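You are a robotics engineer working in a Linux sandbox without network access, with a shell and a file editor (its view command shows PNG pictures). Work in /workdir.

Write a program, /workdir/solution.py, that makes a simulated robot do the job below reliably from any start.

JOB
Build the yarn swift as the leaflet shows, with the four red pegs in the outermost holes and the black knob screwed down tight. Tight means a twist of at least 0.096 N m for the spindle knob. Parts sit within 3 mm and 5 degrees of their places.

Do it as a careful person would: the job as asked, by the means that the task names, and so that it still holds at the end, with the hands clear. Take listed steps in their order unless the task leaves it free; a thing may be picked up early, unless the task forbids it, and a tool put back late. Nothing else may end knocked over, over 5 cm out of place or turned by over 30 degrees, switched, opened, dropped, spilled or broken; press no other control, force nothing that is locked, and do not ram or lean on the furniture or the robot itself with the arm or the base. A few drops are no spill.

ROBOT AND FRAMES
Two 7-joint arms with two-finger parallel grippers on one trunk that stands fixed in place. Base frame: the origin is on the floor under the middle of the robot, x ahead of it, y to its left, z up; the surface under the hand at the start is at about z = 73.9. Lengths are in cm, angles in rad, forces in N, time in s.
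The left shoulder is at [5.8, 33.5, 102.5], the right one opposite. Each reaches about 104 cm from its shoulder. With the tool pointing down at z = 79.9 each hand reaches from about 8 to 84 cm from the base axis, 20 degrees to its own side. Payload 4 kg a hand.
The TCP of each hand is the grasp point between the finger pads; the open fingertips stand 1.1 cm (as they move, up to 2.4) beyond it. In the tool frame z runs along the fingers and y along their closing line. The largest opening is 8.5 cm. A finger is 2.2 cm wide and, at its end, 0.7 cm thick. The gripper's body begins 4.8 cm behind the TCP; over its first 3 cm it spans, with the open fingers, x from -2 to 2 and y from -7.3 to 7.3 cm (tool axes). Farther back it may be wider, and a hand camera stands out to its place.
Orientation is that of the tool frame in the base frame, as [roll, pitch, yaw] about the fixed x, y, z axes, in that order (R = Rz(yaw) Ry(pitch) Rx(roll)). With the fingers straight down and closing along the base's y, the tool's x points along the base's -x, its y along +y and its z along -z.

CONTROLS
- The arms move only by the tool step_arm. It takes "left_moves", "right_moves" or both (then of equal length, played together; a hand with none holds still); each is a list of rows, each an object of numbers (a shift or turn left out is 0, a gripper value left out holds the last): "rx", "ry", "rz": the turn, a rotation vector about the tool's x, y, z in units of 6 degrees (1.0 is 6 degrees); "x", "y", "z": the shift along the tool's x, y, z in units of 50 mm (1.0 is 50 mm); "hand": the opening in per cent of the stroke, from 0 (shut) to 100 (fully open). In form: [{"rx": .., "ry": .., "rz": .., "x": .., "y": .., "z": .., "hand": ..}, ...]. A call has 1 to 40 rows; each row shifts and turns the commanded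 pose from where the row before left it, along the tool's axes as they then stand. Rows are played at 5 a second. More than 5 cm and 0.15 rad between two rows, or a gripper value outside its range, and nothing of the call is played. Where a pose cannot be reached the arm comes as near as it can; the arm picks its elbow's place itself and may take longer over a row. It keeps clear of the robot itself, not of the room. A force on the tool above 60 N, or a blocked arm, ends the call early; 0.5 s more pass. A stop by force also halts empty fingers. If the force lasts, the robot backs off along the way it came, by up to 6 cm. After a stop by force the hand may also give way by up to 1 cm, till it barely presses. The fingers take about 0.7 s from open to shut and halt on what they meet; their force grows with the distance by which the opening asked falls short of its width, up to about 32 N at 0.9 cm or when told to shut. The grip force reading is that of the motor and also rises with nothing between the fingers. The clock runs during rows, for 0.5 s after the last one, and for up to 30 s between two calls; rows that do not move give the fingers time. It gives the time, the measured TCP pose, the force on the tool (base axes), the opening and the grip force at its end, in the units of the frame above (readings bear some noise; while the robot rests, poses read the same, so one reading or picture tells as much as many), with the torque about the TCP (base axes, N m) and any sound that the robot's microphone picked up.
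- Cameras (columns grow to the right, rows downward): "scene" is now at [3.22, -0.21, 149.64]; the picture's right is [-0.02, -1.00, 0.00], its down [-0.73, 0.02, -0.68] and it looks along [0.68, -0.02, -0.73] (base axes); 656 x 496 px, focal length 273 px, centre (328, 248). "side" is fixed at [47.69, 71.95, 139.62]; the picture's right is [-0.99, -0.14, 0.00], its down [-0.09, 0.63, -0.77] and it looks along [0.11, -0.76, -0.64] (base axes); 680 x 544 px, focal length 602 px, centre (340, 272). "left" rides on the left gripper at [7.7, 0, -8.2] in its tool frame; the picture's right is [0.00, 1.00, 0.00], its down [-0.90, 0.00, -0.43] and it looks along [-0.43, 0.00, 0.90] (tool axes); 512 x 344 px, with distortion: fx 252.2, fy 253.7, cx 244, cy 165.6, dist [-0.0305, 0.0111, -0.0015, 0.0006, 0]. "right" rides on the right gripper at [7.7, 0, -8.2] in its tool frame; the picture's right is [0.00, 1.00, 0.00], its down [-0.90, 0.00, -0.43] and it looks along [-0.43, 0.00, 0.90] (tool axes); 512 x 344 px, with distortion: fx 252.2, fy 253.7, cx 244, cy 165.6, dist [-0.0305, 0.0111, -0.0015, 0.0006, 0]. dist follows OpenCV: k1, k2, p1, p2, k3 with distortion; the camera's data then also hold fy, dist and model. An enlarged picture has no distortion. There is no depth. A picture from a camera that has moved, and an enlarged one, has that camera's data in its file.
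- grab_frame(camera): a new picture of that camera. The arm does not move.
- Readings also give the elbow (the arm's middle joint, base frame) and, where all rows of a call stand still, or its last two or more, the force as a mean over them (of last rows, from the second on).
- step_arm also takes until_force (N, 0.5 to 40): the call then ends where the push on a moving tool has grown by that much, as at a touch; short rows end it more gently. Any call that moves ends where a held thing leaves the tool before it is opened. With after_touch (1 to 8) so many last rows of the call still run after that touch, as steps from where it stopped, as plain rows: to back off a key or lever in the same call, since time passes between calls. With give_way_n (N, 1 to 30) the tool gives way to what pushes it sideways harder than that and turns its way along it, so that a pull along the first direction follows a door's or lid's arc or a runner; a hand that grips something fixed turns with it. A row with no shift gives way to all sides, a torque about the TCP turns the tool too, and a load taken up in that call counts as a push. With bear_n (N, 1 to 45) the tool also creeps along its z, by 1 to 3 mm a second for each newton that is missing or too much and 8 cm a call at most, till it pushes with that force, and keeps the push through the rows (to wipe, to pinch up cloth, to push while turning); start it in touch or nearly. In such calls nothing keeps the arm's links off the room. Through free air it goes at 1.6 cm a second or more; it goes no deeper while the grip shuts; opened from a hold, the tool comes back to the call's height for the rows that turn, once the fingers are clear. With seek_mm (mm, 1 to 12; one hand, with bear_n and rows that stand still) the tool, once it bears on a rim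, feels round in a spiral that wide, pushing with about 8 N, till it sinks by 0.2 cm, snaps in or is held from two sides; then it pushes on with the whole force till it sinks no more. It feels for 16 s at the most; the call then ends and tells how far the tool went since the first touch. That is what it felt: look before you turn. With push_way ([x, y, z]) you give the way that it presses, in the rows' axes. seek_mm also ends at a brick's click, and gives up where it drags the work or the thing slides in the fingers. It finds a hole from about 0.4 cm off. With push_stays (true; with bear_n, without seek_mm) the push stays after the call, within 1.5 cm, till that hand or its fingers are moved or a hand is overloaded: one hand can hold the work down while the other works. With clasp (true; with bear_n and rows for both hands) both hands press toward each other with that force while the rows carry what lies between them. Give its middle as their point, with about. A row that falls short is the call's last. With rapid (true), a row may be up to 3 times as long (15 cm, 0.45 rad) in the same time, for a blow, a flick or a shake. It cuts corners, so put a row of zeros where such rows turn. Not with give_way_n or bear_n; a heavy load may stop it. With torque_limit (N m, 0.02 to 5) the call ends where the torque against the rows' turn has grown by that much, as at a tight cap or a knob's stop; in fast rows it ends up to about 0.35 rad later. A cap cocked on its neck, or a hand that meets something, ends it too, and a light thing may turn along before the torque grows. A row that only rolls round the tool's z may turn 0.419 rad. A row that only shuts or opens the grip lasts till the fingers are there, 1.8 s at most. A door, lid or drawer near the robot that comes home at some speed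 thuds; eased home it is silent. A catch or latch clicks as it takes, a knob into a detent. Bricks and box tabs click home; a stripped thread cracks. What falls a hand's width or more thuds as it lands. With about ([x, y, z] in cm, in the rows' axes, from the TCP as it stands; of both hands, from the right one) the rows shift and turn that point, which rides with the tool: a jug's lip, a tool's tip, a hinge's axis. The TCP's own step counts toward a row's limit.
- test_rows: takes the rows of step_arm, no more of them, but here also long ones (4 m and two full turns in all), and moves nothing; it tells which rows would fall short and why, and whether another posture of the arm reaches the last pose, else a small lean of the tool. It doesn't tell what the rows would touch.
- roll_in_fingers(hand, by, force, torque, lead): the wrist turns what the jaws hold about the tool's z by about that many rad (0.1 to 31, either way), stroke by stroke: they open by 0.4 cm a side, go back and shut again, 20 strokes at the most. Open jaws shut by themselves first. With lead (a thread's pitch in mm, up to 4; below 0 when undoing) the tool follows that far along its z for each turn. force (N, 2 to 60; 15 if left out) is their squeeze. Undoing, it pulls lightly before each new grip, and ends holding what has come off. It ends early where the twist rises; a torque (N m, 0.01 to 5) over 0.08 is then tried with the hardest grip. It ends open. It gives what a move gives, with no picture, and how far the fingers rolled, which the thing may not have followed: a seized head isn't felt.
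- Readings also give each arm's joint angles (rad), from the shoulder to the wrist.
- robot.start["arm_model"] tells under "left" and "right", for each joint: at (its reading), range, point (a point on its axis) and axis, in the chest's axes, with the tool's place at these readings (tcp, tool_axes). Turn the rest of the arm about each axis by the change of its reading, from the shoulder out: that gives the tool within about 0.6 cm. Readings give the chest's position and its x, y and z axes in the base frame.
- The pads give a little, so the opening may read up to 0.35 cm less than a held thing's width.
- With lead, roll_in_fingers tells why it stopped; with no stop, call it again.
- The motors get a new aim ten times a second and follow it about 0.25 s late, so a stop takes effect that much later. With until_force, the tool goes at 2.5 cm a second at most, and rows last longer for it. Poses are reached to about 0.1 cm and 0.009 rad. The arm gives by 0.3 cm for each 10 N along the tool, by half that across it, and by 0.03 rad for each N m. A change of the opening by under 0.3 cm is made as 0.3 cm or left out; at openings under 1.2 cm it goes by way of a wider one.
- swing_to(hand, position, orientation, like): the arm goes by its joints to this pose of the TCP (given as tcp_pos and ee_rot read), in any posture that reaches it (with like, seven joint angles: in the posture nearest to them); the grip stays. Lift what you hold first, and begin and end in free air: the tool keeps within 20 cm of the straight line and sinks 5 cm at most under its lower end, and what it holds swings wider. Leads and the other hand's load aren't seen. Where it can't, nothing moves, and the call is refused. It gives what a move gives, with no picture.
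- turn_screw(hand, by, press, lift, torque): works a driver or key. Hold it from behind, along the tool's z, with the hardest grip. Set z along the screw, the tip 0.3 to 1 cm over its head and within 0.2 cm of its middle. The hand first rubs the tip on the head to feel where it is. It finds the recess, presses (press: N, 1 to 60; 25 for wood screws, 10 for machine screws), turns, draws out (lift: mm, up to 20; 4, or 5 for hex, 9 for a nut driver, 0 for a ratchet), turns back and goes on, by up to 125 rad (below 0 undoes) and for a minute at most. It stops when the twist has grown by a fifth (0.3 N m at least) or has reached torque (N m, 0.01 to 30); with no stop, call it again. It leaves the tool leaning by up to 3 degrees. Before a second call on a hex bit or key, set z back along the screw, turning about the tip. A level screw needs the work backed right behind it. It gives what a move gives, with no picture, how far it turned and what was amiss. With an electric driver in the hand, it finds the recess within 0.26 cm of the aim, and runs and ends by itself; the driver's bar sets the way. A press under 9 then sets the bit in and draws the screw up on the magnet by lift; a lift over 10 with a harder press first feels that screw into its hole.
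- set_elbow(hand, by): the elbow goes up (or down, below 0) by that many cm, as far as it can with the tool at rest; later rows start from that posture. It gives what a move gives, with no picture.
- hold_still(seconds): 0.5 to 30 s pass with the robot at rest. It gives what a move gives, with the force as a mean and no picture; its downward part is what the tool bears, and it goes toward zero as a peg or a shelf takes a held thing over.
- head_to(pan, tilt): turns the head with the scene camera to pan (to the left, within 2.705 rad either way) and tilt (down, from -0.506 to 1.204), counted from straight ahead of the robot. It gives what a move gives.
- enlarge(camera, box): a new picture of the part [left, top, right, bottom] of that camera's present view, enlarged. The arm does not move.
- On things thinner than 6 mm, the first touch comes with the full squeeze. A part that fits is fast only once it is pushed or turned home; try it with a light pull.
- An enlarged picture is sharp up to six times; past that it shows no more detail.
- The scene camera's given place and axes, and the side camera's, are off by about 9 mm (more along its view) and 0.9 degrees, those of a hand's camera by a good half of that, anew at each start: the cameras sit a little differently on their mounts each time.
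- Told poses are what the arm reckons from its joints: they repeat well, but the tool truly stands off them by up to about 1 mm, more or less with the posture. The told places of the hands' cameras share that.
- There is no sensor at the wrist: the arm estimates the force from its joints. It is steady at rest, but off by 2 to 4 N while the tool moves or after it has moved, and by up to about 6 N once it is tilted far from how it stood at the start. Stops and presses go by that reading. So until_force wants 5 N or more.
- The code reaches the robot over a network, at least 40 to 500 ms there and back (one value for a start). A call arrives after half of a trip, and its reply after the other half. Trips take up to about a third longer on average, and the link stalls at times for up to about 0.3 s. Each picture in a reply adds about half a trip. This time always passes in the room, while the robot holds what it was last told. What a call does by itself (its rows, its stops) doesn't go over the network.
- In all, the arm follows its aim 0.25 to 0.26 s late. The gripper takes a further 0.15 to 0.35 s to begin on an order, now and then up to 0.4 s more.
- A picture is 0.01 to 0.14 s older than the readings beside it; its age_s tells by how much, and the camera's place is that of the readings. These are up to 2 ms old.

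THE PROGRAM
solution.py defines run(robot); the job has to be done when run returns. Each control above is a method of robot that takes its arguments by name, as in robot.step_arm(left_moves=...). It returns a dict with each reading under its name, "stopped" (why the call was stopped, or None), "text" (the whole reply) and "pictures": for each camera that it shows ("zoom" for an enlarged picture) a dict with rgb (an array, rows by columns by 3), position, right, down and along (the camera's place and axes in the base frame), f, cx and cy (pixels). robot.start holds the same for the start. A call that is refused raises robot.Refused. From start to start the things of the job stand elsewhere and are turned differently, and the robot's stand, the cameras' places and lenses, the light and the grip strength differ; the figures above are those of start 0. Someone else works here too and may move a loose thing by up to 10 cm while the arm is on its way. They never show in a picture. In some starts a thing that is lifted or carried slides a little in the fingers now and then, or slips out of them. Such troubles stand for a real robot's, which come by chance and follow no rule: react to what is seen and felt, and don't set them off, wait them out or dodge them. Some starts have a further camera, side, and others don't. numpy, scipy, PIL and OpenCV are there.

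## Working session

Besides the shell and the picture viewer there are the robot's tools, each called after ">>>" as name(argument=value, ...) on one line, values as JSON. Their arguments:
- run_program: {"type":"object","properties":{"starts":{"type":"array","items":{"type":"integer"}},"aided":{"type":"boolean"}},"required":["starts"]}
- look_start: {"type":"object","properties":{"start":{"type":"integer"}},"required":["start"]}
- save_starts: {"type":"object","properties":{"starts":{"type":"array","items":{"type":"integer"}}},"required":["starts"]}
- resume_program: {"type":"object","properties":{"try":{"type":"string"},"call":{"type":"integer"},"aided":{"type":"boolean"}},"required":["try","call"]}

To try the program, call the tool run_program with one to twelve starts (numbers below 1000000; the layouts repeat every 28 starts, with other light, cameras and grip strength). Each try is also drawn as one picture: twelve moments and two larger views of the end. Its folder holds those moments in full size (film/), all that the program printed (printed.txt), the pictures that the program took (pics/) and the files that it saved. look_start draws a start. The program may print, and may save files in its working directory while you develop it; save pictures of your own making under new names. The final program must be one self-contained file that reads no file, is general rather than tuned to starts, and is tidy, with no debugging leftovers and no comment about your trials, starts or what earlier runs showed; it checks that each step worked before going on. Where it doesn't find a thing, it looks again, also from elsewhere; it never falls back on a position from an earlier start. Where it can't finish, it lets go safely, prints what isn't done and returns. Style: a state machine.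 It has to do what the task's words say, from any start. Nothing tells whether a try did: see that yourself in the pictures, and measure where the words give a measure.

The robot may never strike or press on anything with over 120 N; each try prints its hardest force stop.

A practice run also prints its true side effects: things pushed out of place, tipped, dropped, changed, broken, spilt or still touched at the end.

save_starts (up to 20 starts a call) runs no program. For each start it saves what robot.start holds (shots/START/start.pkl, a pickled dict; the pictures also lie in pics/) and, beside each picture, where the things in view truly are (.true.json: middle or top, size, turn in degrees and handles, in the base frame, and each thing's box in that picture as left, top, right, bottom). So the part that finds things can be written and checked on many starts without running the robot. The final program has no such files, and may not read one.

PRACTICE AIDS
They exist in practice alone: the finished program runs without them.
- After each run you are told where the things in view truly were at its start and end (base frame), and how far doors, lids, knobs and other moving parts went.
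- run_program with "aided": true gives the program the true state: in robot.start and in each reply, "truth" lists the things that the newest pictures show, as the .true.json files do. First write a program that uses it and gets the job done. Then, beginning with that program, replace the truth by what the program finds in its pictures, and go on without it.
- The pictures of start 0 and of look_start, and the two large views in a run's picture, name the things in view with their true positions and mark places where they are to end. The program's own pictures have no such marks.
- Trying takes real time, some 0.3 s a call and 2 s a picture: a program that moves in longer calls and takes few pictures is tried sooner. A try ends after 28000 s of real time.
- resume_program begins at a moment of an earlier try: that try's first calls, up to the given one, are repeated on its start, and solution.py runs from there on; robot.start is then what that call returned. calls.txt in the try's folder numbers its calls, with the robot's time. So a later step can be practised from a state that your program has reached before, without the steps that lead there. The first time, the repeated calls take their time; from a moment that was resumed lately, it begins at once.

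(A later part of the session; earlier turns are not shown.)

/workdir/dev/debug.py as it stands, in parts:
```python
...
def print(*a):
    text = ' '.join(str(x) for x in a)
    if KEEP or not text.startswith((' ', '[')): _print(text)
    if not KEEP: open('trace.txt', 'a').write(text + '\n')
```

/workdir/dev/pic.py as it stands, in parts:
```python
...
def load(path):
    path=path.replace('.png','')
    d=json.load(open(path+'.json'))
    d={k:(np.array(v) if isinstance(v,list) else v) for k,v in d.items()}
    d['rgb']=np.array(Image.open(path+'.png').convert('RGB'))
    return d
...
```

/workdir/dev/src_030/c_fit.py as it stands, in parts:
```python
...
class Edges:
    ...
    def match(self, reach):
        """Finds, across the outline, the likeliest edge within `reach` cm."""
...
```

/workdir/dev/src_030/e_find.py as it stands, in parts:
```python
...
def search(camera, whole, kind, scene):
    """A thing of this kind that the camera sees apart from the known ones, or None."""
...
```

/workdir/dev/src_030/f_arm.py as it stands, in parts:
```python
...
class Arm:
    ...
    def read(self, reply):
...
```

>>> run_program(starts=[0,1,3,4,7,8,9,12,13,14,16,17], aided=true)

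```text
start 0: the program ran to its end; ended at 2506 s after 1356 calls; force stops 0; side effects: wj peg3 on the floor; picture: runs/033_start0/film.png
truly, at the start (base frame, cm): swift foot middle [67.4, -1.4, 78.0], turned -96.0 degrees; bearing collar middle [60.8, -29.8, 75.3], turned -61.0 degrees; pale swift arm middle [50.0, 12.5, 75.4], turned 82.0 degrees; dark swift arm middle [53.6, -18.7, 75.4], turned -96.0 degrees; red swift peg middle [68.8, 33.0, 79.0], turned -96.0 degrees; red swift peg middle [74.5, 32.5, 79.0], turned -96.0 degrees; red swift peg middle [68.2, 27.3, 79.0], turned -96.0 degrees; red swift peg middle [73.9, 26.8, 79.0], turned -96.0 degrees; spindle knob middle [58.3, -34.7, 75.9], turned -104.0 degrees; green project tray middle [61.4, -0.8, 74.9], turned -96.0 degrees
truly, at the end (base frame, cm): swift foot middle [61.4, 9.7, 78.0], turned -112.0 degrees; bearing collar middle [61.5, 9.7, 77.6], turned -69.0 degrees; pale swift arm middle [61.4, 9.7, 79.2], turned 106.0 degrees; dark swift arm middle [61.4, 9.7, 79.2], turned -165.0 degrees; red swift peg middle [56.8, 34.4, 75.4], turned -165.0 degrees; red swift peg middle [74.5, 32.5, 79.0], turned -96.0 degrees; red swift peg middle [12.8, 11.4, 6.8], turned -35.0 degrees; red swift peg middle [56.3, 28.0, 83.1], turned -28.0 degrees; spindle knob middle [61.4, 9.7, 81.6], turned 173.0 degrees
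captive lean 0 dz 0.0 [(104.0, 0), (-166.0, 0)]
69 THROWN
captive lean 0 dz 0.0 [(119.0, 0), (-152.0, 0)]
206 THROWN
captive lean 0 dz 0.0 [(102.0, 0), (-168.0, 0)]
53 ok
Not done: seating the peg 1, seating the peg 2, seating the peg 3, seating the peg 4

start 1: the program ran to its end; ended at 2091 s after 1077 calls; force stops 0; side effects: wj peg1 on the floor; wj peg3 on the floor; picture: runs/033_start1/film.png
truly, at the start (base frame, cm): swift foot middle [67.3, -11.6, 78.8], turned -98.0 degrees; bearing collar middle [64.5, -33.8, 76.0], turned -43.0 degrees; pale swift arm middle [53.0, 9.9, 76.1], turned 81.0 degrees; dark swift arm middle [52.9, -28.6, 76.1], turned -98.0 degrees; red swift peg middle [69.8, 23.1, 79.8], turned -98.0 degrees; red swift peg middle [75.6, 22.3, 79.8], turned -98.0 degrees; red swift peg middle [69.1, 17.3, 79.8], turned -98.0 degrees; red swift peg middle [74.8, 16.6, 79.8], turned -98.0 degrees; spindle knob middle [59.8, -44.3, 76.7], turned -79.0 degrees; green project tray middle [61.4, -10.8, 75.7], turned -98.0 degrees
truly, at the end (base frame, cm): swift foot middle [62.1, 2.6, 78.8], turned -97.0 degrees; bearing collar middle [62.1, 2.6, 78.3], turned -3.0 degrees; pale swift arm middle [62.1, 2.6, 80.0], turned -145.0 degrees; dark swift arm middle [62.1, 2.6, 79.9], turned -57.0 degrees; red swift peg middle [7.9, 37.0, 1.6], turned -140.0 degrees; red swift peg middle [52.5, -19.0, 76.1], turned 49.0 degrees; red swift peg middle [30.4, -6.4, 1.6], turned -83.0 degrees; red swift peg middle [74.8, 16.6, 79.8], turned -102.0 degrees; spindle knob middle [62.1, 2.6, 82.4], turned -126.0 degrees
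captive lean 0 dz 0.0 [(-165.0, 0), (-76.0, 0)]
82 THROWN
captive lean 0 dz 0.0 [(-157.0, 0), (-68.0, 0)]
30 THROWN
captive lean 0 dz 0.0 [(-138.0, 0), (-47.0, 0)]
79 THROWN
Traceback (most recent call last):
  File "solution.py", line 2235, in run
    B.run()
    ~~~~~^^
  File "solution.py", line 1571, in run
    state = getattr(self, state.name.lower())()
  File "solution.py", line 2319, in <lambda>
    Builder.choose = lambda self: State.END if len(REC.log) > BUDGET - 100 else _choose(self)
                                                                                ~~~~~~~^^^^^^
  File "solution.py", line 2192, in g
    r = f(self, *a)
  File "solution.py", line 1648, in choose
    self.pair_peg_and_hole()
    ~~~~~~~~~~~~~~~~~~~~~~^^
  File "solution.py", line 2260, in pair
    arm = self.nearest_arm(loose[good[0]].place)
                                 ~~~~^^^
IndexError: list index out of range

start 3: the program ran to its end; ended at 1688 s after 1028 calls; force stops 0; side effects: none; picture: runs/033_start3/film.png
truly, at the start (base frame, cm): swift foot middle [62.7, -1.1, 78.6], turned -101.0 degrees; bearing collar middle [52.6, -25.6, 75.8], turned 77.0 degrees; pale swift arm middle [48.5, 20.9, 75.9], turned -101.0 degrees; dark swift arm middle [47.4, -17.5, 75.9], turned -101.0 degrees; red swift peg middle [67.2, 33.6, 79.6], turned -101.0 degrees; red swift peg middle [72.9, 32.5, 79.6], turned -101.0 degrees; red swift peg middle [66.1, 27.9, 79.6], turned -101.0 degrees; red swift peg middle [71.8, 26.8, 79.6], turned -101.0 degrees; spindle knob middle [61.8, -27.4, 76.5], turned 126.0 degrees; green project tray middle [56.8, 0.0, 75.5], turned -101.0 degrees
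truly, at the end (base frame, cm): swift foot middle [61.0, 0.3, 78.6], turned -105.0 degrees; bearing collar middle [61.1, 0.2, 78.1], turned 76.0 degrees; pale swift arm middle [61.1, 0.2, 79.8], turned -48.0 degrees; dark swift arm middle [61.1, 0.2, 79.7], turned -138.0 degrees; red swift peg middle [49.8, 13.4, 81.4], turned 118.0 degrees; red swift peg middle [52.0, 18.3, 75.9], turned -150.0 degrees; red swift peg middle [59.5, 15.2, 75.9], turned 167.0 degrees; red swift peg middle [63.8, 18.2, 75.9], turned 48.0 degrees; spindle knob middle [61.0, 0.3, 82.3], turned 10.0 degrees
captive lean 0 dz 0.0 [(-64.0, 0), (-154.0, 0)]
98 THROWN
captive lean 0 dz 0.0 [(-59.0, 0), (-150.0, 0)]
27 THROWN
line_up: the peg is not in the hand
captive lean 0 dz -0.7 [(-51.0, 3), (-140.0, 3)]
32 THROWN
Traceback (most recent call last):
  File "solution.py", line 2235, in run
    B.run()
    ~~~~~^^
  File "solution.py", line 1571, in run
    state = getattr(self, state.name.lower())()
  File "solution.py", line 2319, in <lambda>
    Builder.choose = lambda self: State.END if len(REC.log) > BUDGET - 100 else _choose(self)
                                                                                ~~~~~~~^^^^^^
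  File "solution.py", line 2192, in g
    r = f(self, *a)
  File "solution.py", line 1648, in choose
    self.pair_peg_and_hole()
    ~~~~~~~~~~~~~~~~~~~~~~^^
  File "solution.py", line 2260, in pair
    arm = self.nearest_arm(loose[good[0]].place)
                                 ~~~~^^^
IndexError: list index out of range

start 4: the program ran to its end; ended at 3144 s after 1357 calls; force stops 0; side effects: none; picture: runs/033_start4/film.png
truly, at the start (base frame, cm): swift foot middle [62.0, -11.8, 78.2], turned -93.0 degrees; bearing collar middle [58.3, -34.3, 75.5], turned 38.0 degrees; pale swift arm middle [45.4, 7.6, 75.6], turned -93.0 degrees; dark swift arm middle [49.1, -29.3, 75.6], turned -93.0 degrees; red swift peg middle [61.8, 22.1, 79.1], turned -93.0 degrees; red swift peg middle [67.4, 21.8, 79.1], turned -93.0 degrees; red swift peg middle [61.5, 16.5, 79.1], turned -93.0 degrees; red swift peg middle [67.1, 16.2, 79.1], turned -93.0 degrees; spindle knob middle [53.4, -46.6, 76.1], turned -179.0 degrees; green project tray middle [56.0, -11.4, 75.1], turned -93.0 degrees
truly, at the end (base frame, cm): swift foot middle [55.6, 0.6, 78.2], turned -94.0 degrees; bearing collar middle [55.6, 0.5, 77.7], turned 77.0 degrees; pale swift arm middle [55.5, 0.5, 79.3], turned -74.0 degrees; dark swift arm middle [55.6, 0.5, 79.3], turned -163.0 degrees; red swift peg middle [50.2, 18.5, 83.1], turned -101.0 degrees; red swift peg middle [67.4, 21.8, 79.1], turned -94.0 degrees; red swift peg middle [43.5, 17.2, 75.9], turned 95.0 degrees; red swift peg middle [67.1, 16.2, 79.1], turned -93.0 degrees; spindle knob middle [55.6, 0.6, 81.7], turned -165.0 degrees
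captive lean 0 dz 0.0 [(-73.0, 0), (-163.0, 0)]
293 THROWN
captive lean 0 dz 0.0 [(-73.0, 0), (-162.0, 0)]
81 ok
Not done: seating the peg 1, seating the peg 2, seating the peg 3, seating the peg 4

start 7: the program ran to its end; ended at 1609 s after 928 calls; force stops 0; side effects: none; picture: runs/033_start7/film.png
truly, at the start (base frame, cm): swift foot middle [64.8, -2.2, 78.5], turned -100.0 degrees; bearing collar middle [60.0, -25.8, 75.8], turned 140.0 degrees; pale swift arm middle [49.3, 16.0, 75.9], turned -100.0 degrees; dark swift arm middle [50.0, -18.3, 75.9], turned -100.0 degrees; red swift peg middle [68.3, 31.6, 79.4], turned -100.0 degrees; red swift peg middle [73.9, 30.6, 79.4], turned -100.0 degrees; red swift peg middle [67.3, 26.0, 79.4], turned -100.0 degrees; red swift peg middle [72.9, 25.0, 79.4], turned -100.0 degrees; spindle knob middle [55.5, -43.8, 75.9], turned 49.0 degrees; green project tray middle [58.8, -1.2, 75.4], turned -100.0 degrees
truly, at the end (base frame, cm): swift foot middle [65.7, -1.2, 78.5], turned -96.0 degrees; bearing collar middle [65.7, -1.3, 78.0], turned 148.0 degrees; pale swift arm middle [65.7, -1.3, 79.6], turned -61.0 degrees; dark swift arm middle [65.7, -1.3, 79.6], turned -153.0 degrees; red swift peg middle [59.4, 7.5, 81.3], turned -147.0 degrees; red swift peg middle [53.3, 8.6, 75.9], turned -165.0 degrees; red swift peg middle [70.7, 8.6, 75.9], turned -83.0 degrees; red swift peg middle [65.1, 18.3, 75.9], turned 114.0 degrees; spindle knob middle [65.7, -1.2, 82.0], turned -30.0 degrees
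captive lean 0 dz 0.0 [(-63.0, 0), (-153.0, 0)]
51 THROWN
0 THROWN
line_up: the pale is not seen clearly
line_up: the pale is not seen clearly
captive lean 0 dz 0.0 [(-51.0, 0), (-142.0, 0)]
41 THROWN
Traceback (most recent call last):
  File "solution.py", line 2235, in run
    B.run()
    ~~~~~^^
  File "solution.py", line 1571, in run
    state = getattr(self, state.name.lower())()
  File "solution.py", line 2319, in <lambda>
    Builder.choose = lambda self: State.END if len(REC.log) > BUDGET - 100 else _choose(self)
                                                                                ~~~~~~~^^^^^^
  File "solution.py", line 2192, in g
    r = f(self, *a)
  File "solution.py", line 1648, in choose
    self.pair_peg_and_hole()
    ~~~~~~~~~~~~~~~~~~~~~~^^
  File "solution.py", line 2260, in pair
    arm = self.nearest_arm(loose[good[0]].place)
                                 ~~~~^^^
IndexError: list index out of range

start 8: the program ran to its end; ended at 762 s after 518 calls; force stops 0; side effects: none; picture: runs/033_start8/film.png
truly, at the start (base frame, cm): swift foot middle [61.1, -3.0, 78.4], turned -90.0 degrees; bearing collar middle [64.6, -30.4, 75.7], turned 114.0 degrees; pale swift arm middle [43.6, 15.1, 75.8], turned -90.0 degrees; dark swift arm middle [49.2, -21.0, 75.8], turned -90.0 degrees; red swift peg middle [59.0, 30.3, 79.4], turned -90.0 degrees; red swift peg middle [64.5, 30.3, 79.4], turned -90.0 degrees; red swift peg middle [58.9, 24.8, 79.4], turned -90.0 degrees; red swift peg middle [64.5, 24.7, 79.4], turned -90.0 degrees; spindle knob middle [60.3, -35.8, 76.4], turned 81.0 degrees; green project tray middle [55.1, -3.0, 75.4], turned -90.0 degrees
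truly, at the end (base frame, cm): swift foot middle [60.7, -3.4, 78.4], turned -101.0 degrees; bearing collar middle [60.7, -3.4, 78.0], turned 113.0 degrees; pale swift arm middle [60.7, -3.3, 79.5], turned -32.0 degrees; dark swift arm middle [60.7, -3.4, 79.5], turned -123.0 degrees; red swift peg middle [44.4, 6.4, 83.6], turned -149.0 degrees; red swift peg middle [64.5, 30.3, 79.4], turned -90.0 degrees; red swift peg middle [60.1, 5.7, 75.9], turned -94.0 degrees; red swift peg middle [64.5, 24.7, 79.4], turned -90.0 degrees; spindle knob middle [60.7, -3.4, 81.9], turned -43.0 degrees
captive lean 0 dz 0.0 [(-54.0, 0), (-144.0, 0)]
2 THROWN
line_up: the pale is not seen clearly
set_down: the left arm fell short
Traceback (most recent call last):
  File "solution.py", line 2235, in run
    B.run()
    ~~~~~^^
  File "solution.py", line 1571, in run
    state = getattr(self, state.name.lower())()
  File "solution.py", line 2319, in <lambda>
    Builder.choose = lambda self: State.END if len(REC.log) > BUDGET - 100 else _choose(self)
                                                                                ~~~~~~~^^^^^^
  File "solution.py", line 2192, in g
    r = f(self, *a)
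  File "solution.py", line 1648, in choose
    self.pair_peg_and_hole()
    ~~~~~~~~~~~~~~~~~~~~~~^^
  File "solution.py", line 2263, in pair
    loose[self.name], loose[peg] = loose[peg], loose[self.name]
                                               ~~~~~^^^^^^^^^^^
KeyError: 'peg 2'

start 9: the program ran to its end; ended at 2624 s after 1356 calls; force stops 0; side effects: wj peg3 on the floor; picture: runs/033_start9/film.png
truly, at the start (base frame, cm): swift foot middle [74.4, 14.7, 77.2], turned -86.0 degrees; bearing collar middle [73.7, -16.5, 74.4], turned 155.0 degrees; pale swift arm middle [55.2, 32.4, 74.5], turned -86.0 degrees; dark swift arm middle [63.6, -4.7, 74.5], turned -86.0 degrees; red swift peg middle [70.1, 49.2, 78.2], turned -86.0 degrees; red swift peg middle [75.9, 49.5, 78.2], turned -86.0 degrees; red swift peg middle [70.5, 43.4, 78.2], turned -86.0 degrees; red swift peg middle [76.2, 43.8, 78.2], turned -86.0 degrees; spindle knob middle [71.8, -10.6, 75.1], turned 107.0 degrees
truly, at the end (base frame, cm): swift foot middle [65.0, 25.2, 77.2], turned -100.0 degrees; bearing collar middle [65.0, 25.2, 76.7], turned 143.0 degrees; pale swift arm middle [65.1, 25.2, 78.4], turned -12.0 degrees; dark swift arm middle [65.0, 25.2, 78.3], turned 78.0 degrees; red swift peg middle [46.2, 29.3, 82.3], turned 177.0 degrees; red swift peg middle [75.9, 49.5, 78.2], turned -86.0 degrees; red swift peg middle [19.8, 20.3, 0.0], turned -68.0 degrees; red swift peg middle [68.0, 50.4, 75.9], turned 70.0 degrees; spindle knob middle [65.0, 25.2, 80.8], turned 3.0 degrees
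captive lean 0 dz 0.0 [(-60.0, 0), (29.0, 0)]
6 THROWN
captive lean 0 dz 0.0 [(-36.0, 0), (52.0, 0)]
340 ok
Not done: seating the peg 1, seating the peg 2, seating the peg 3, seating the peg 4

start 12: the program ran to its end; ended at 3189 s after 1356 calls; force stops 0; side effects: none; picture: runs/033_start12/film.png
truly, at the start (base frame, cm): swift foot middle [76.6, 15.4, 78.6], turned -82.0 degrees; bearing collar middle [76.8, -16.6, 75.9], turned -14.0 degrees; pale swift arm middle [56.1, 31.3, 76.0], turned -82.0 degrees; dark swift arm middle [67.5, -4.8, 76.0], turned -82.0 degrees; red swift peg middle [69.4, 49.3, 79.6], turned -82.0 degrees; red swift peg middle [75.1, 50.1, 79.6], turned -82.0 degrees; red swift peg middle [70.3, 43.6, 79.6], turned -82.0 degrees; red swift peg middle [76.0, 44.4, 79.6], turned -82.0 degrees; spindle knob middle [73.2, -10.5, 76.5], turned 112.0 degrees; green project tray middle [70.6, 14.5, 75.5], turned -82.0 degrees
truly, at the end (base frame, cm): swift foot middle [68.1, 24.5, 78.6], turned -92.0 degrees; bearing collar middle [68.1, 24.4, 78.2], turned -8.0 degrees; pale swift arm middle [68.1, 24.4, 79.8], turned -69.0 degrees; dark swift arm middle [68.1, 24.4, 79.8], turned 21.0 degrees; red swift peg middle [61.4, 42.4, 83.7], turned -79.0 degrees; red swift peg middle [75.1, 50.1, 79.6], turned -82.0 degrees; red swift peg middle [60.2, 47.1, 76.0], turned 132.0 degrees; red swift peg middle [76.0, 44.4, 79.6], turned -82.0 degrees; spindle knob middle [68.1, 24.5, 82.3], turned 19.0 degrees
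captive lean 0 dz 0.0 [(-57.0, 0), (33.0, 0)]
48 THROWN
captive lean 0 dz 0.0 [(-61.0, 0), (31.0, 0)]
326 ok
Not done: seating the peg 1, seating the peg 2, seating the peg 3, seating the peg 4

start 13: the program ran to its end; ended at 1526 s after 1056 calls; force stops 0; side effects: wj peg2 on the floor; picture: runs/033_start13/film.png
truly, at the start (base frame, cm): swift foot middle [74.9, 20.9, 78.0], turned -78.0 degrees; bearing collar middle [77.1, -10.5, 75.1], turned 98.0 degrees; pale swift arm middle [53.0, 36.0, 75.2], turned -78.0 degrees; dark swift arm middle [67.0, -0.5, 75.2], turned -78.0 degrees; red swift peg middle [65.6, 55.4, 79.0], turned -78.0 degrees; red swift peg middle [71.4, 56.6, 79.0], turned -78.0 degrees; red swift peg middle [66.8, 49.6, 79.0], turned -78.0 degrees; red swift peg middle [72.6, 50.8, 79.0], turned -78.0 degrees; spindle knob middle [81.8, -5.4, 75.8], turned -54.0 degrees; green project tray middle [69.1, 19.7, 74.8], turned -78.0 degrees
truly, at the end (base frame, cm): swift foot middle [65.7, 31.1, 78.0], turned -90.0 degrees; bearing collar middle [65.7, 31.1, 77.5], turned 77.0 degrees; pale swift arm middle [65.6, 31.2, 79.2], turned -96.0 degrees; dark swift arm middle [65.6, 31.2, 79.2], turned -8.0 degrees; red swift peg middle [57.3, 50.9, 75.3], turned 104.0 degrees; red swift peg middle [56.5, 75.5, 0.7], turned -169.0 degrees; red swift peg middle [48.8, 49.7, 75.3], turned -11.0 degrees; red swift peg middle [60.8, 53.9, 75.9], turned 82.0 degrees; spindle knob middle [65.7, 31.1, 81.7], turned -51.0 degrees
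captive lean 0 dz 0.0 [(-54.0, 0), (36.0, 0)]
17 THROWN
captive lean 0 dz 0.0 [(-60.0, 0), (30.0, 0)]
80 THROWN
captive lean 0 dz 0.0 [(-54.0, 0), (36.0, 0)]
12 THROWN
captive lean 0 dz 0.0 [(-63.0, 0), (26.0, 0)]
23 THROWN
Not done: seating the peg 1, seating the peg 2, seating the peg 3, seating the peg 4

start 14: the program ran to its end; ended at 1988 s after 1206 calls; force stops 0; side effects: wj peg3 on the floor; picture: runs/033_start14/film.png
truly, at the start (base frame, cm): swift foot middle [64.4, 6.3, 78.4], turned -87.0 degrees; bearing collar middle [65.2, -16.9, 75.7], turned 122.0 degrees; pale swift arm middle [45.4, 24.0, 75.8], turned -87.0 degrees; dark swift arm middle [53.5, -13.1, 75.8], turned -87.0 degrees; red swift peg middle [60.3, 40.7, 79.4], turned -87.0 degrees; red swift peg middle [66.1, 41.1, 79.4], turned -87.0 degrees; red swift peg middle [60.6, 35.0, 79.4], turned -87.0 degrees; red swift peg middle [66.4, 35.3, 79.4], turned -87.0 degrees; spindle knob middle [68.9, -27.8, 76.3], turned 14.0 degrees; green project tray middle [58.4, 6.0, 75.3], turned -87.0 degrees
truly, at the end (base frame, cm): swift foot middle [64.5, 6.3, 78.4], turned -97.0 degrees; bearing collar middle [64.5, 6.3, 78.0], turned 126.0 degrees; pale swift arm middle [64.5, 6.3, 79.6], turned -21.0 degrees; dark swift arm middle [64.5, 6.3, 79.6], turned -111.0 degrees; red swift peg middle [54.6, 23.0, 75.8], turned 47.0 degrees; red swift peg middle [49.7, 7.8, 75.8], turned 31.0 degrees; red swift peg middle [33.3, 29.8, 1.2], turned 171.0 degrees; red swift peg middle [88.0, 50.6, 75.2], turned -112.0 degrees; spindle knob middle [64.5, 6.3, 82.1], turned 53.0 degrees
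captive lean 0 dz 0.0 [(-57.0, 0), (-147.0, 0)]
4 THROWN
captive lean 0 dz 0.0 [(-20.0, 0), (-111.0, 0)]
128 THROWN
captive lean 0 dz 0.0 [(-16.0, 0), (-108.0, 0)]
54 THROWN
captive lean 0 dz 0.0 [(-20.0, 0), (-110.0, 0)]
38 THROWN
Not done: seating the peg 1, seating the peg 2, seating the peg 3, seating the peg 4

start 16: the program ran to its end; ended at 2682 s after 1357 calls; force stops 0; side effects: none; picture: runs/033_start16/film.png
truly, at the start (base frame, cm): swift foot middle [63.0, 18.8, 78.3], turned -75.0 degrees; bearing collar middle [66.8, -16.5, 75.5], turned 149.0 degrees; pale swift arm middle [40.2, 32.8, 75.6], turned -75.0 degrees; dark swift arm middle [56.2, -3.0, 75.6], turned -75.0 degrees; red swift peg middle [51.8, 52.9, 79.4], turned -75.0 degrees; red swift peg middle [57.6, 54.4, 79.4], turned -75.0 degrees; red swift peg middle [53.3, 47.1, 79.4], turned -75.0 degrees; red swift peg middle [59.1, 48.7, 79.4], turned -75.0 degrees; spindle knob middle [71.6, -3.2, 76.2], turned 150.0 degrees; green project tray middle [57.2, 17.3, 75.1], turned -75.0 degrees
truly, at the end (base frame, cm): swift foot middle [62.7, 19.2, 78.3], turned -85.0 degrees; bearing collar middle [62.7, 19.2, 77.9], turned -152.0 degrees; pale swift arm middle [62.7, 19.3, 79.5], turned -56.0 degrees; dark swift arm middle [62.7, 19.2, 79.5], turned 34.0 degrees; red swift peg middle [61.9, 34.3, 75.6], turned 114.0 degrees; red swift peg middle [48.4, 39.6, 75.6], turned -36.0 degrees; red swift peg middle [43.5, 27.9, 75.6], turned 69.0 degrees; red swift peg middle [51.6, 35.8, 83.6], turned 75.0 degrees; spindle knob middle [62.7, 19.2, 82.1], turned -161.0 degrees
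captive lean 0 dz 0.0 [(-41.0, 0), (49.0, 0)]
158 THROWN
captive lean 0 dz 0.0 [(-38.0, 0), (51.0, 0)]
60 THROWN
line_up: the peg is not in the hand
captive lean 0 dz 0.0 [(-39.0, 0), (52.0, 0)]
105 ok
Not done: seating the peg 1, seating the peg 2, seating the peg 3, seating the peg 4

start 17: the program ran to its end; ended at 2156 s after 1251 calls; force stops 0; side effects: none; picture: runs/033_start17/film.png
truly, at the start (base frame, cm): swift foot middle [70.0, 20.1, 77.6], turned -76.0 degrees; bearing collar middle [70.8, -6.3, 74.9], turned -32.0 degrees; pale swift arm middle [48.4, 33.7, 75.0], turned -76.0 degrees; dark swift arm middle [62.8, -0.5, 75.0], turned -76.0 degrees; red swift peg middle [59.8, 52.4, 78.5], turned -76.0 degrees; red swift peg middle [65.3, 53.7, 78.5], turned -76.0 degrees; red swift peg middle [61.1, 46.9, 78.5], turned -76.0 degrees; red swift peg middle [66.6, 48.3, 78.5], turned -76.0 degrees; spindle knob middle [72.6, -15.8, 75.5], turned 80.0 degrees; green project tray middle [64.1, 18.7, 74.5], turned -76.0 degrees
truly, at the end (base frame, cm): swift foot middle [69.9, 20.1, 77.6], turned -83.0 degrees; bearing collar middle [69.9, 20.1, 77.1], turned -31.0 degrees; pale swift arm middle [69.9, 20.1, 78.7], turned -42.0 degrees; dark swift arm middle [69.9, 20.1, 78.7], turned 49.0 degrees; red swift peg middle [63.2, 42.8, 75.0], turned 78.0 degrees; red swift peg middle [52.3, 36.1, 77.3], turned -6.0 degrees; red swift peg middle [60.8, 37.4, 75.0], turned -84.0 degrees; red swift peg middle [66.6, 48.3, 78.5], turned -76.0 degrees; spindle knob middle [69.9, 20.1, 81.1], turned -127.0 degrees
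captive lean 0 dz 0.0 [(-40.0, 0), (50.0, 0)]
57 THROWN
captive lean 0 dz 0.0 [(-42.0, 0), (48.0, 0)]
119 THROWN
captive lean 0 dz 0.0 [(-40.0, 0), (49.0, 0)]
76 THROWN
Not done: seating the peg 1, seating the peg 2, seating the peg 3, seating the peg 4
```

```bash
cd /workdir; cat > dev/k1.py <<'E'
import pickle,glob,numpy as np,collections,sys
R=[]
w=lambda a:(a+180)%360-180
for d in sorted(glob.glob(f'/workdir/runs/{sys.argv[1]}')):
    try: C=pickle.load(open(d+'/cyc.pkl','rb'))
    except: continue
    for c in C:
        p,b=c['pegs'],c['bars']; c['run']=d.split('_')[-1]
        k=lambda i: p[i+1] is None or abs(w(p[i+1][0]-p[i][0]))>=4 or (b[i] and b[i+1] and abs(w(b[i+1][0][0]-b[i][0][0]))>=2)
        c['k1']=bool(k(0)); c['t1']=p[1] is None
        c['k2']=p[1] is not None and bool(k(1)); c['t2']=p[1] is not None and p[2] is None
        R.append(c)
def tab(name,key,S=None):
    g=collections.defaultdict(list)
    for c in S or R: g[key(c)].append(c)
    print(name)
    for k in sorted(g):
        n=len(g[k]); print('  ',k,n,'grip kick',sum(c['k1'] for c in g[k]),'lost',sum(c['t1'] for c in g[k]),'| release kick',sum(c['k2'] for c in g[k]),f"({100*np.mean([c['k2'] for c in g[k]]):.1f}%)",'lost',sum(c['t2'] for c in g[k]))
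if __name__=='__main__':
    tab('all',lambda c:0); tab('tilt',lambda c:c['tilt']); tab('dz',lambda c:c['dz']); tab('gap',lambda c:c['gap']); tab('way',lambda c:(c['way']%2) if c['tilt'] else -1)
    tab('run',lambda c:c['run']); tab('dz/tilt',lambda c:(c['dz'],c['tilt']>0.6))
E
python3 dev/k1.py '033_*'
```

```text
all
   0 2793 grip kick 34 lost 0 | release kick 96 (3.4%) lost 25
tilt
   0.0 819 grip kick 9 lost 0 | release kick 12 (1.5%) lost 4
   0.55 783 grip kick 11 lost 0 | release kick 12 (1.5%) lost 0
   1.0 806 grip kick 10 lost 0 | release kick 29 (3.6%) lost 8
   1.4 385 grip kick 4 lost 0 | release kick 43 (11.2%) lost 13
dz
   -0.2 399 grip kick 6 lost 0 | release kick 31 (7.8%) lost 6
   -0.1 788 grip kick 13 lost 0 | release kick 29 (3.7%) lost 7
   0.0 1200 grip kick 12 lost 0 | release kick 24 (2.0%) lost 8
   0.1 406 grip kick 3 lost 0 | release kick 12 (3.0%) lost 4
gap
   -0.03 272 grip kick 6 lost 0 | release kick 12 (4.4%) lost 1
   0.02 269 grip kick 2 lost 0 | release kick 8 (3.0%) lost 0
   0.06 255 grip kick 2 lost 0 | release kick 8 (3.1%) lost 0
   0.1 309 grip kick 4 lost 0 | release kick 9 (2.9%) lost 2
   0.2 273 grip kick 1 lost 0 | release kick 7 (2.6%) lost 0
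   9.0 854 grip kick 10 lost 0 | release kick 24 (2.8%) lost 4
   20.0 561 grip kick 9 lost 0 | release kick 28 (5.0%) lost 18
way
   -1 819 grip kick 9 lost 0 | release kick 12 (1.5%) lost 4
   0 988 grip kick 12 lost 0 | release kick 10 (1.0%) lost 0
   1 986 grip kick 13 lost 0 | release kick 74 (7.5%) lost 21
run
   start0 328 grip kick 1 lost 0 | release kick 5 (1.5%) lost 2
   start1 191 grip kick 1 lost 0 | release kick 5 (2.6%) lost 3
   start12 374 grip kick 1 lost 0 | release kick 4 (1.1%) lost 1
   start13 131 grip kick 0 lost 0 | release kick 6 (4.6%) lost 3
   start14 223 grip kick 0 lost 0 | release kick 13 (5.8%) lost 3
   start16 323 grip kick 14 lost 0 | release kick 14 (4.3%) lost 2
   start17 252 grip kick 3 lost 0 | release kick 14 (5.6%) lost 3
   start3 157 grip kick 1 lost 0 | release kick 5 (3.2%) lost 3
   start4 374 grip kick 1 lost 0 | release kick 10 (2.7%) lost 1
   start7 92 grip kick 0 lost 0 | release kick 4 (4.3%) lost 2
   start8 2 grip kick 0 lost 0 | release kick 1 (50.0%) lost 1
   start9 346 grip kick 12 lost 0 | release kick 15 (4.3%) lost 1
dz/tilt
   (-0.2, False) 240 grip kick 5 lost 0 | release kick 18 (7.5%) lost 2
   (-0.2, True) 159 grip kick 1 lost 0 | release kick 13 (8.2%) lost 4
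   (-0.1, False) 447 grip kick 9 lost 0 | release kick 3 (0.7%) lost 2
   (-0.1, True) 341 grip kick 4 lost 0 | release kick 26 (7.6%) lost 5
   (0.0, False) 695 grip kick 5 lost 0 | release kick 2 (0.3%) lost 0
   (0.0, True) 505 grip kick 7 lost 0 | release kick 22 (4.4%) lost 8
   (0.1, False) 220 grip kick 1 lost 0 | release kick 1 (0.5%) lost 0
   (0.1, True) 186 grip kick 2 lost 0 | release kick 11 (5.9%) lost 4
```

```bash
cd /workdir && cat > dev/k2.py <<'E'
import sys; sys.argv=['',sys.argv[1]]
from k1 import *
for c in R:
    r=np.array(c['rot']); lean=np.cross(r*(1,1,0),(0,0,-1))  # where the top goes (tool frame)
    rad=np.array(c['radial']); c['along']=lean@rad; c['across']=lean@np.cross((0,0,-1),rad); c['fa']=lean[0]; c['sw']=lean[1]
S=[c for c in R if c['dz']>-0.15]
tab('|radial.x| x way (tilt>=1)',lambda c:(round(abs(c['radial'][0])*3)/3,c['way']%2),[c for c in S if c['tilt']>=1])
tab('fore/aft',lambda c:round(c['fa']*4)/4,S)
tab('sideways',lambda c:round(c['sw']*2)/2,[c for c in S if abs(c['fa'])<.5])
tab('gap, fa>.7',lambda c:c['gap'],[c for c in S if abs(c['fa'])>.7])
tab('mvz, fa<.6',lambda c:round(c['mv'][2]*20)/20,[c for c in R if abs(c['fa'])<.6])
tab('gap, dz-.2, fa<.6',lambda c:c['gap'],[c for c in R if abs(c['fa'])<.6 and c['dz']<-.15])
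for c in R:
    if c['k2'] and abs(c['fa'])<.65 and c['dz']>-.15: print(c['run'],c['mv'],c['rot'],c['gap'],c['pegs'],[b[0] for b in c['bars']])
E
cd dev; python3 k2.py '033_*' | sed 's/grip kick.*| //'
```

```text
|radial.x| x way (tilt>=1)
   (0.0, 0) 145 release kick 1 (0.7%) lost 0
   (0.0, 1) 144 release kick 9 (6.2%) lost 6
   (0.3333333333333333, 0) 159 release kick 4 (2.5%) lost 0
   (0.3333333333333333, 1) 162 release kick 16 (9.9%) lost 5
   (0.6666666666666666, 0) 110 release kick 1 (0.9%) lost 0
   (0.6666666666666666, 1) 108 release kick 11 (10.2%) lost 2
   (1.0, 0) 98 release kick 0 (0.0%) lost 0
   (1.0, 1) 106 release kick 17 (16.0%) lost 4
fore/aft
   -1.75 2 release kick 1 (50.0%) lost 1
   -1.5 43 release kick 10 (23.3%) lost 4
   -1.25 54 release kick 3 (5.6%) lost 2
   -1.0 107 release kick 2 (1.9%) lost 0
   -0.75 95 release kick 0 (0.0%) lost 0
   -0.5 138 release kick 0 (0.0%) lost 0
   -0.25 170 release kick 1 (0.6%) lost 0
   0.0 1161 release kick 8 (0.7%) lost 2
   0.25 211 release kick 3 (1.4%) lost 0
   0.5 129 release kick 0 (0.0%) lost 0
   0.75 70 release kick 2 (2.9%) lost 1
   1.0 108 release kick 10 (9.3%) lost 3
   1.25 56 release kick 9 (16.1%) lost 1
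   1.5 46 release kick 16 (34.8%) lost 5
   1.75 3 release kick 0 (0.0%) lost 0
   2.0 1 release kick 0 (0.0%) lost 0
sideways
   -2.0 1 release kick 0 (0.0%) lost 0
   -1.5 66 release kick 0 (0.0%) lost 0
   -1.0 164 release kick 1 (0.6%) lost 0
   -0.5 210 release kick 1 (0.5%) lost 0
   0.0 813 release kick 5 (0.6%) lost 2
   0.5 203 release kick 2 (1.0%) lost 0
   1.0 167 release kick 2 (1.2%) lost 0
   1.5 58 release kick 1 (1.7%) lost 0
   2.0 1 release kick 0 (0.0%) lost 0
gap, fa>.7
   -0.03 54 release kick 5 (9.3%) lost 1
   0.02 42 release kick 4 (9.5%) lost 0
   0.06 58 release kick 7 (12.1%) lost 0
   0.1 47 release kick 4 (8.5%) lost 1
   0.2 52 release kick 3 (5.8%) lost 0
   9.0 157 release kick 14 (8.9%) lost 4
   20.0 104 release kick 16 (15.4%) lost 11
mvz, fa<.6
   -0.2 3 release kick 0 (0.0%) lost 0
   -0.15 45 release kick 0 (0.0%) lost 0
   -0.1 216 release kick 1 (0.5%) lost 0
   -0.05 68 release kick 2 (2.9%) lost 0
   0.0 828 release kick 5 (0.6%) lost 0
   0.05 118 release kick 2 (1.7%) lost 0
   0.1 445 release kick 2 (0.4%) lost 2
   0.15 117 release kick 1 (0.9%) lost 1
   0.2 182 release kick 5 (2.7%) lost 0
   0.25 77 release kick 10 (13.0%) lost 1
   0.3 3 release kick 0 (0.0%) lost 0
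gap, dz-.2, fa<.6
   -0.03 26 release kick 3 (11.5%) lost 0
   0.02 32 release kick 1 (3.1%) lost 0
   0.06 19 release kick 1 (5.3%) lost 0
   0.1 38 release kick 0 (0.0%) lost 0
   0.2 38 release kick 1 (2.6%) lost 0
   9.0 86 release kick 5 (5.8%) lost 0
   20.0 54 release kick 5 (9.3%) lost 2
start12 [-0.004, -0.076, -0.11] [-0.98, 0.23, -0.11] 0.02 [(-74.0, 0, [59.1, 41.9, 83.7]), (-74.0, 1, [59.1, 41.9, 83.8]), (-79.0, 0, [59.0, 41.8, 83.7])] [(-63.0, 0), (-63.0, 0), (-63.0, 0)]
start16 [0.05, 0.133, 0.06] [0.23, 0.0, 0.11] 0.1 [(-144.0, 0, [48.5, 33.1, 83.6]), (-148.0, 2, [48.5, 33.1, 83.5]), (-166.0, 0, [48.7, 33.2, 83.6])] [(-44.0, 0), (-45.0, 0), (-45.0, 0)]
start16 [0.016, 0.032, -0.01] [-0.58, -0.23, 0.0] 9.0 [(-168.0, 0, [48.7, 33.3, 83.6]), (-174.0, 2, [48.7, 33.3, 83.6]), (-160.0, 0, [48.9, 33.4, 83.6])] [(-45.0, 0), (-46.0, 0), (-46.0, 0)]
start16 [-0.064, 0.09, -0.021] [0.34, -0.06, 0.06] -0.03 [(-160.0, 0, [48.9, 33.4, 83.6]), (-162.0, 1, [48.9, 33.4, 83.6]), (-166.0, 0, [49.0, 33.5, 83.6])] [(-46.0, 0), (-46.0, 0), (-46.0, 0)]
start16 [-0.003, 0.067, -0.07] [-0.24, -0.0, -0.0] -0.03 [(-168.0, 0, [49.0, 33.6, 83.6]), (-173.0, 2, [49.0, 33.6, 83.6]), (-178.0, 0, [49.2, 33.8, 83.6])] [(-47.0, 0), (-47.0, 0), (-48.0, 0)]
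start16 [0.075, 0.09, 0.07] [0.8, -0.17, 0.12] 0.1 [(145.0, 0, [49.3, 34.0, 83.6]), (144.0, 1, [49.4, 34.0, 83.5]), (140.0, 0, [49.4, 34.1, 83.6])] [(-48.0, 0), (-48.0, 0), (-48.0, 0)]
start16 [-0.028, 0.169, 0.009] [0.4, -0.23, 0.12] -0.03 [(128.0, 0, [49.6, 34.3, 83.6]), (124.0, 1, [49.6, 34.2, 83.5]), (81.0, 0, [50.8, 35.2, 83.6])] [(-49.0, 0), (-49.0, 0), (-53.0, 0)]
start17 [0.005, 0.044, 0.08] [0.0, -0.0, 0.0] 20.0 [(-111.0, 0, [56.4, 33.4, 82.5]), (-120.0, 2, [56.4, 33.5, 82.4]), None] [(-45.0, 0), (-45.0, 1), (-41.0, 0)]
start3 [-0.122, -0.113, 0.12] [-0.0, -0.0, -0.0] 20.0 [(172.0, 5, [45.5, 11.6, 83.8]), (180.0, 5, [45.1, 11.9, 83.8]), None] [(-36.0, 0), (-37.0, 0), (-51.0, 0)]
start4 [-0.015, 0.091, -0.01] [1.32, 0.06, -0.0] 0.2 [(9.0, 0, [47.5, 17.7, 83.1]), (10.0, 1, [47.5, 17.6, 83.1]), (14.0, 0, [47.3, 17.6, 83.1])] [(-65.0, 0), (-65.0, 0), (-64.0, 0)]
start9 [-0.021, -0.029, -0.0] [0.11, 0.0, 0.0] 0.1 [(-154.0, 0, [51.2, 36.2, 82.3]), (-160.0, 3, [51.2, 36.1, 82.3]), (-150.0, 0, [51.0, 36.0, 82.3])] [(-36.0, 0), (-35.0, 0), (-35.0, 0)]
start9 [0.063, 0.034, -0.03] [0.87, -0.12, -0.11] 0.1 [(156.0, 6, [47.0, 30.4, 82.3]), (153.0, 6, [46.9, 30.9, 82.2]), (146.0, 0, [47.3, 31.1, 82.3])] [(-15.0, 0), (-17.0, 1), (-17.0, 0)]
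```

```bash
cd /workdir
cat > dev/dk.py <<'E'
"""dk.py RUNS: state before/after every peg release"""
import sys,pickle,glob,numpy as np,re
for d in [d for a in sys.argv[1:] for d in sorted(glob.glob(f'/workdir/runs/{a}'))]:
    L=[]
    for f in sorted(glob.glob(d+'/log*.pkl')):
        for name,kw,q in pickle.load(open(f,'rb')):
            q.pop('pictures',None); L.append((name,kw,q))
    tr=open(d+'/trace.txt').read().split('\n'); ent=0; way=''
    for i,l in enumerate(tr):
        if 'FETCH peg' in l: ent=0
        if 'LINE_UP peg' in l: ent+=1
        if ' way [' in l: way=l
        if 'VERIFY peg' in l and 'SEAT' in [x for x in tr[:i] if x.startswith('[')][-1]:
            n=int(re.match(r' *\[(\d+)\]',way)[1])
            a=max(k for k in range(n) if L[k][0]=='step_arm'); b=min(k for k in range(n,len(L)) if L[k][0]=='step_arm' and 'hand' in list(L[k][1].values())[0][0])
            side='left' if 'left_moves' in L[b][1] else 'right'; tcp=np.array(L[b][2][side+'_tcp_pos'])
            def st(k):
                T=L[k][2]['truth']; p=min((t for t in T if 'swift peg' in t['name']),key=lambda t:np.linalg.norm(tcp-t['centre']))
                return p['centre'][2],p['tilt'],p['yaw'],[t['tilt'] for t in T if 'swift arm' in t['name']]
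            A,B=st(a),st(b)
            print(d.split('/')[-1][:3]+d.split('start')[-1].rjust(3),l.split('VERIFY')[1][:6],'ent',ent,f"lean {np.degrees(L[b][2][side+'_ee_rot'][1]):3.0f} dz {B[0]-A[0]:+.1f} tilt {A[1]}>{B[1]} dyaw {B[2]-A[2]:+3.0f} bars {A[3]}>{B[3]}",re.search(r'pressed.*?\]',way)[0])
E
python3 dev/dk.py '026_*' '027_*' '030_*' > dev/dk.txt; grep -E "peg [12]" dev/dk.txt | awk '{k=$1$2; if(!(k in s)){s[k]=1; print}}'
```

```text
026  0  peg 1 ent 1 lean -16 dz +0.0 tilt 0>0 dyaw  +0 bars [0, 0]>[0, 0] pressed 0.08 tip [-0.2  0.1]
026  1  peg 1 ent 2 lean -22 dz +0.1 tilt 0>0 dyaw  +0 bars [0, 0]>[0, 0] pressed 0.14 tip [-0.1 -0. ]
026 11  peg 1 ent 1 lean -16 dz +0.1 tilt 1>0 dyaw  +0 bars [0, 0]>[0, 0] pressed 0.11 tip [-0.1 -0.1]
026 12  peg 1 ent 1 lean -22 dz -1.1 tilt 0>4 dyaw  +0 bars [0, 1]>[0, 4] pressed 0.12 tip [0.  0.2]
026 15  peg 1 ent 1 lean -22 dz -1.2 tilt 1>4 dyaw  +1 bars [0, 0]>[0, 4] pressed 0.08 tip [ 0.3 -0.2]
026 30  peg 1 ent 1 lean -15 dz -1.2 tilt 0>4 dyaw  +0 bars [0, 0]>[0, 4] pressed 0.14 tip [ 0.  -0.1]
026 33  peg 1 ent 1 lean -14 dz +0.1 tilt 0>0 dyaw  +1 bars [0, 0]>[0, 0] pressed 0.13 tip [0.  0.2]
026 38  peg 1 ent 1 lean -22 dz +0.0 tilt 0>0 dyaw  +0 bars [0, 0]>[0, 0] pressed 0.08 tip [ 0.2 -0.2]
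026 46  peg 1 ent 1 lean -22 dz -0.1 tilt 0>0 dyaw  +0 bars [0, 0]>[0, 0] pressed 0.04 tip [ 0.3 -0.1]
026  7  peg 1 ent 1 lean -28 dz +0.0 tilt 1>0 dyaw  +0 bars [0, 0]>[0, 0] pressed 0.05 tip [0.1 0. ]
026  8  peg 1 ent 1 lean -22 dz +0.0 tilt 0>0 dyaw  +0 bars [0, 0]>[0, 0] pressed 0.13 tip [-0.1  0. ]
026  9  peg 1 ent 1 lean -21 dz -0.5 tilt 0>2 dyaw  +0 bars [0, 0]>[0, 2] pressed 0.04 tip [ 0.1 -0.2]
027  0  peg 1 ent 1 lean -15 dz +0.0 tilt 0>0 dyaw  +0 bars [0, 0]>[0, 0] pressed 0.10 tip [-0.3  0. ]
027 15  peg 1 ent 1 lean -22 dz -0.7 tilt 0>2 dyaw  +0 bars [0, 0]>[0, 2] pressed 0.04 tip [-0.3  0.1]
027 18  peg 1 ent 1 lean -16 dz -8.2 tilt 1>90 dyaw -42 bars [0, 0]>[0, 0] pressed 0.13 tip [ 0.4 -0.1]
027  3  peg 1 ent 1 lean -28 dz +0.0 tilt 0>0 dyaw  +0 bars [0, 0]>[0, 0] pressed 0.05 tip [-0.  0.]
027  6  peg 1 ent 1 lean -14 dz -1.2 tilt 0>4 dyaw  +0 bars [0, 0]>[0, 4] pressed 0.07 tip [-0.   0.1]
030 29  peg 1 ent 1 lean -22 dz +0.0 tilt 0>0 dyaw  +0 bars [0, 0]>[0, 0] pressed 0.05 tip [-0.   0.1]
030 31  peg 1 ent 1 lean -22 dz +0.2 tilt 0>0 dyaw  +0 bars [0, 1]>[0, 0] pressed 0.13 tip [-0.5  0.2]
030 32  peg 1 ent 1 lean -15 dz -1.3 tilt 0>4 dyaw  +0 bars [0, 0]>[0, 4] pressed 0.04 tip [-0.1 -0. ]
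030 33  peg 1 ent 1 lean -15 dz +0.1 tilt 0>0 dyaw  +0 bars [0, 0]>[0, 0] pressed 0.12 tip [-0.1 -0.1]
030 35  peg 1 ent 1 lean -21 dz -0.1 tilt 1>1 dyaw  +0 bars [0, 1]>[0, 1] pressed 0.19 tip [0.2 0.1]
030 36  peg 1 ent 1 lean -22 dz +0.1 tilt 0>0 dyaw  +0 bars [0, 0]>[0, 0] pressed 0.10 tip [-0.1  0.2]
030 39  peg 1 ent 1 lean -16 dz +0.0 tilt 0>0 dyaw  +0 bars [0, 0]>[0, 0] pressed 0.11 tip [-0.1 -0.1]
030 41  peg 1 ent 1 lean -16 dz -1.3 tilt 1>4 dyaw +36 bars [0, 0]>[0, 4] pressed 0.10 tip [-0.2 -0.1]
030 42  peg 1 ent 1 lean -22 dz +0.0 tilt 0>0 dyaw  -1 bars [0, 0]>[0, 0] pressed 0.13 tip [ 0.1 -0. ]
030 43  peg 1 ent 1 lean -22 dz -1.2 tilt 0>4 dyaw  +0 bars [0, 0]>[0, 4] pressed 0.08 tip [-0.4  0.2]
030 44  peg 1 ent 3 lean -17 dz -4.0 tilt 1>128 dyaw +184 bars [0, 0]>[0, 2] pressed 0.06 tip [ 0.1 -0.1]
030 45  peg 1 ent 1 lean -21 dz +0.0 tilt 1>0 dyaw  +0 bars [0, 0]>[0, 0] pressed 0.13 tip [-0.   0.2]
```

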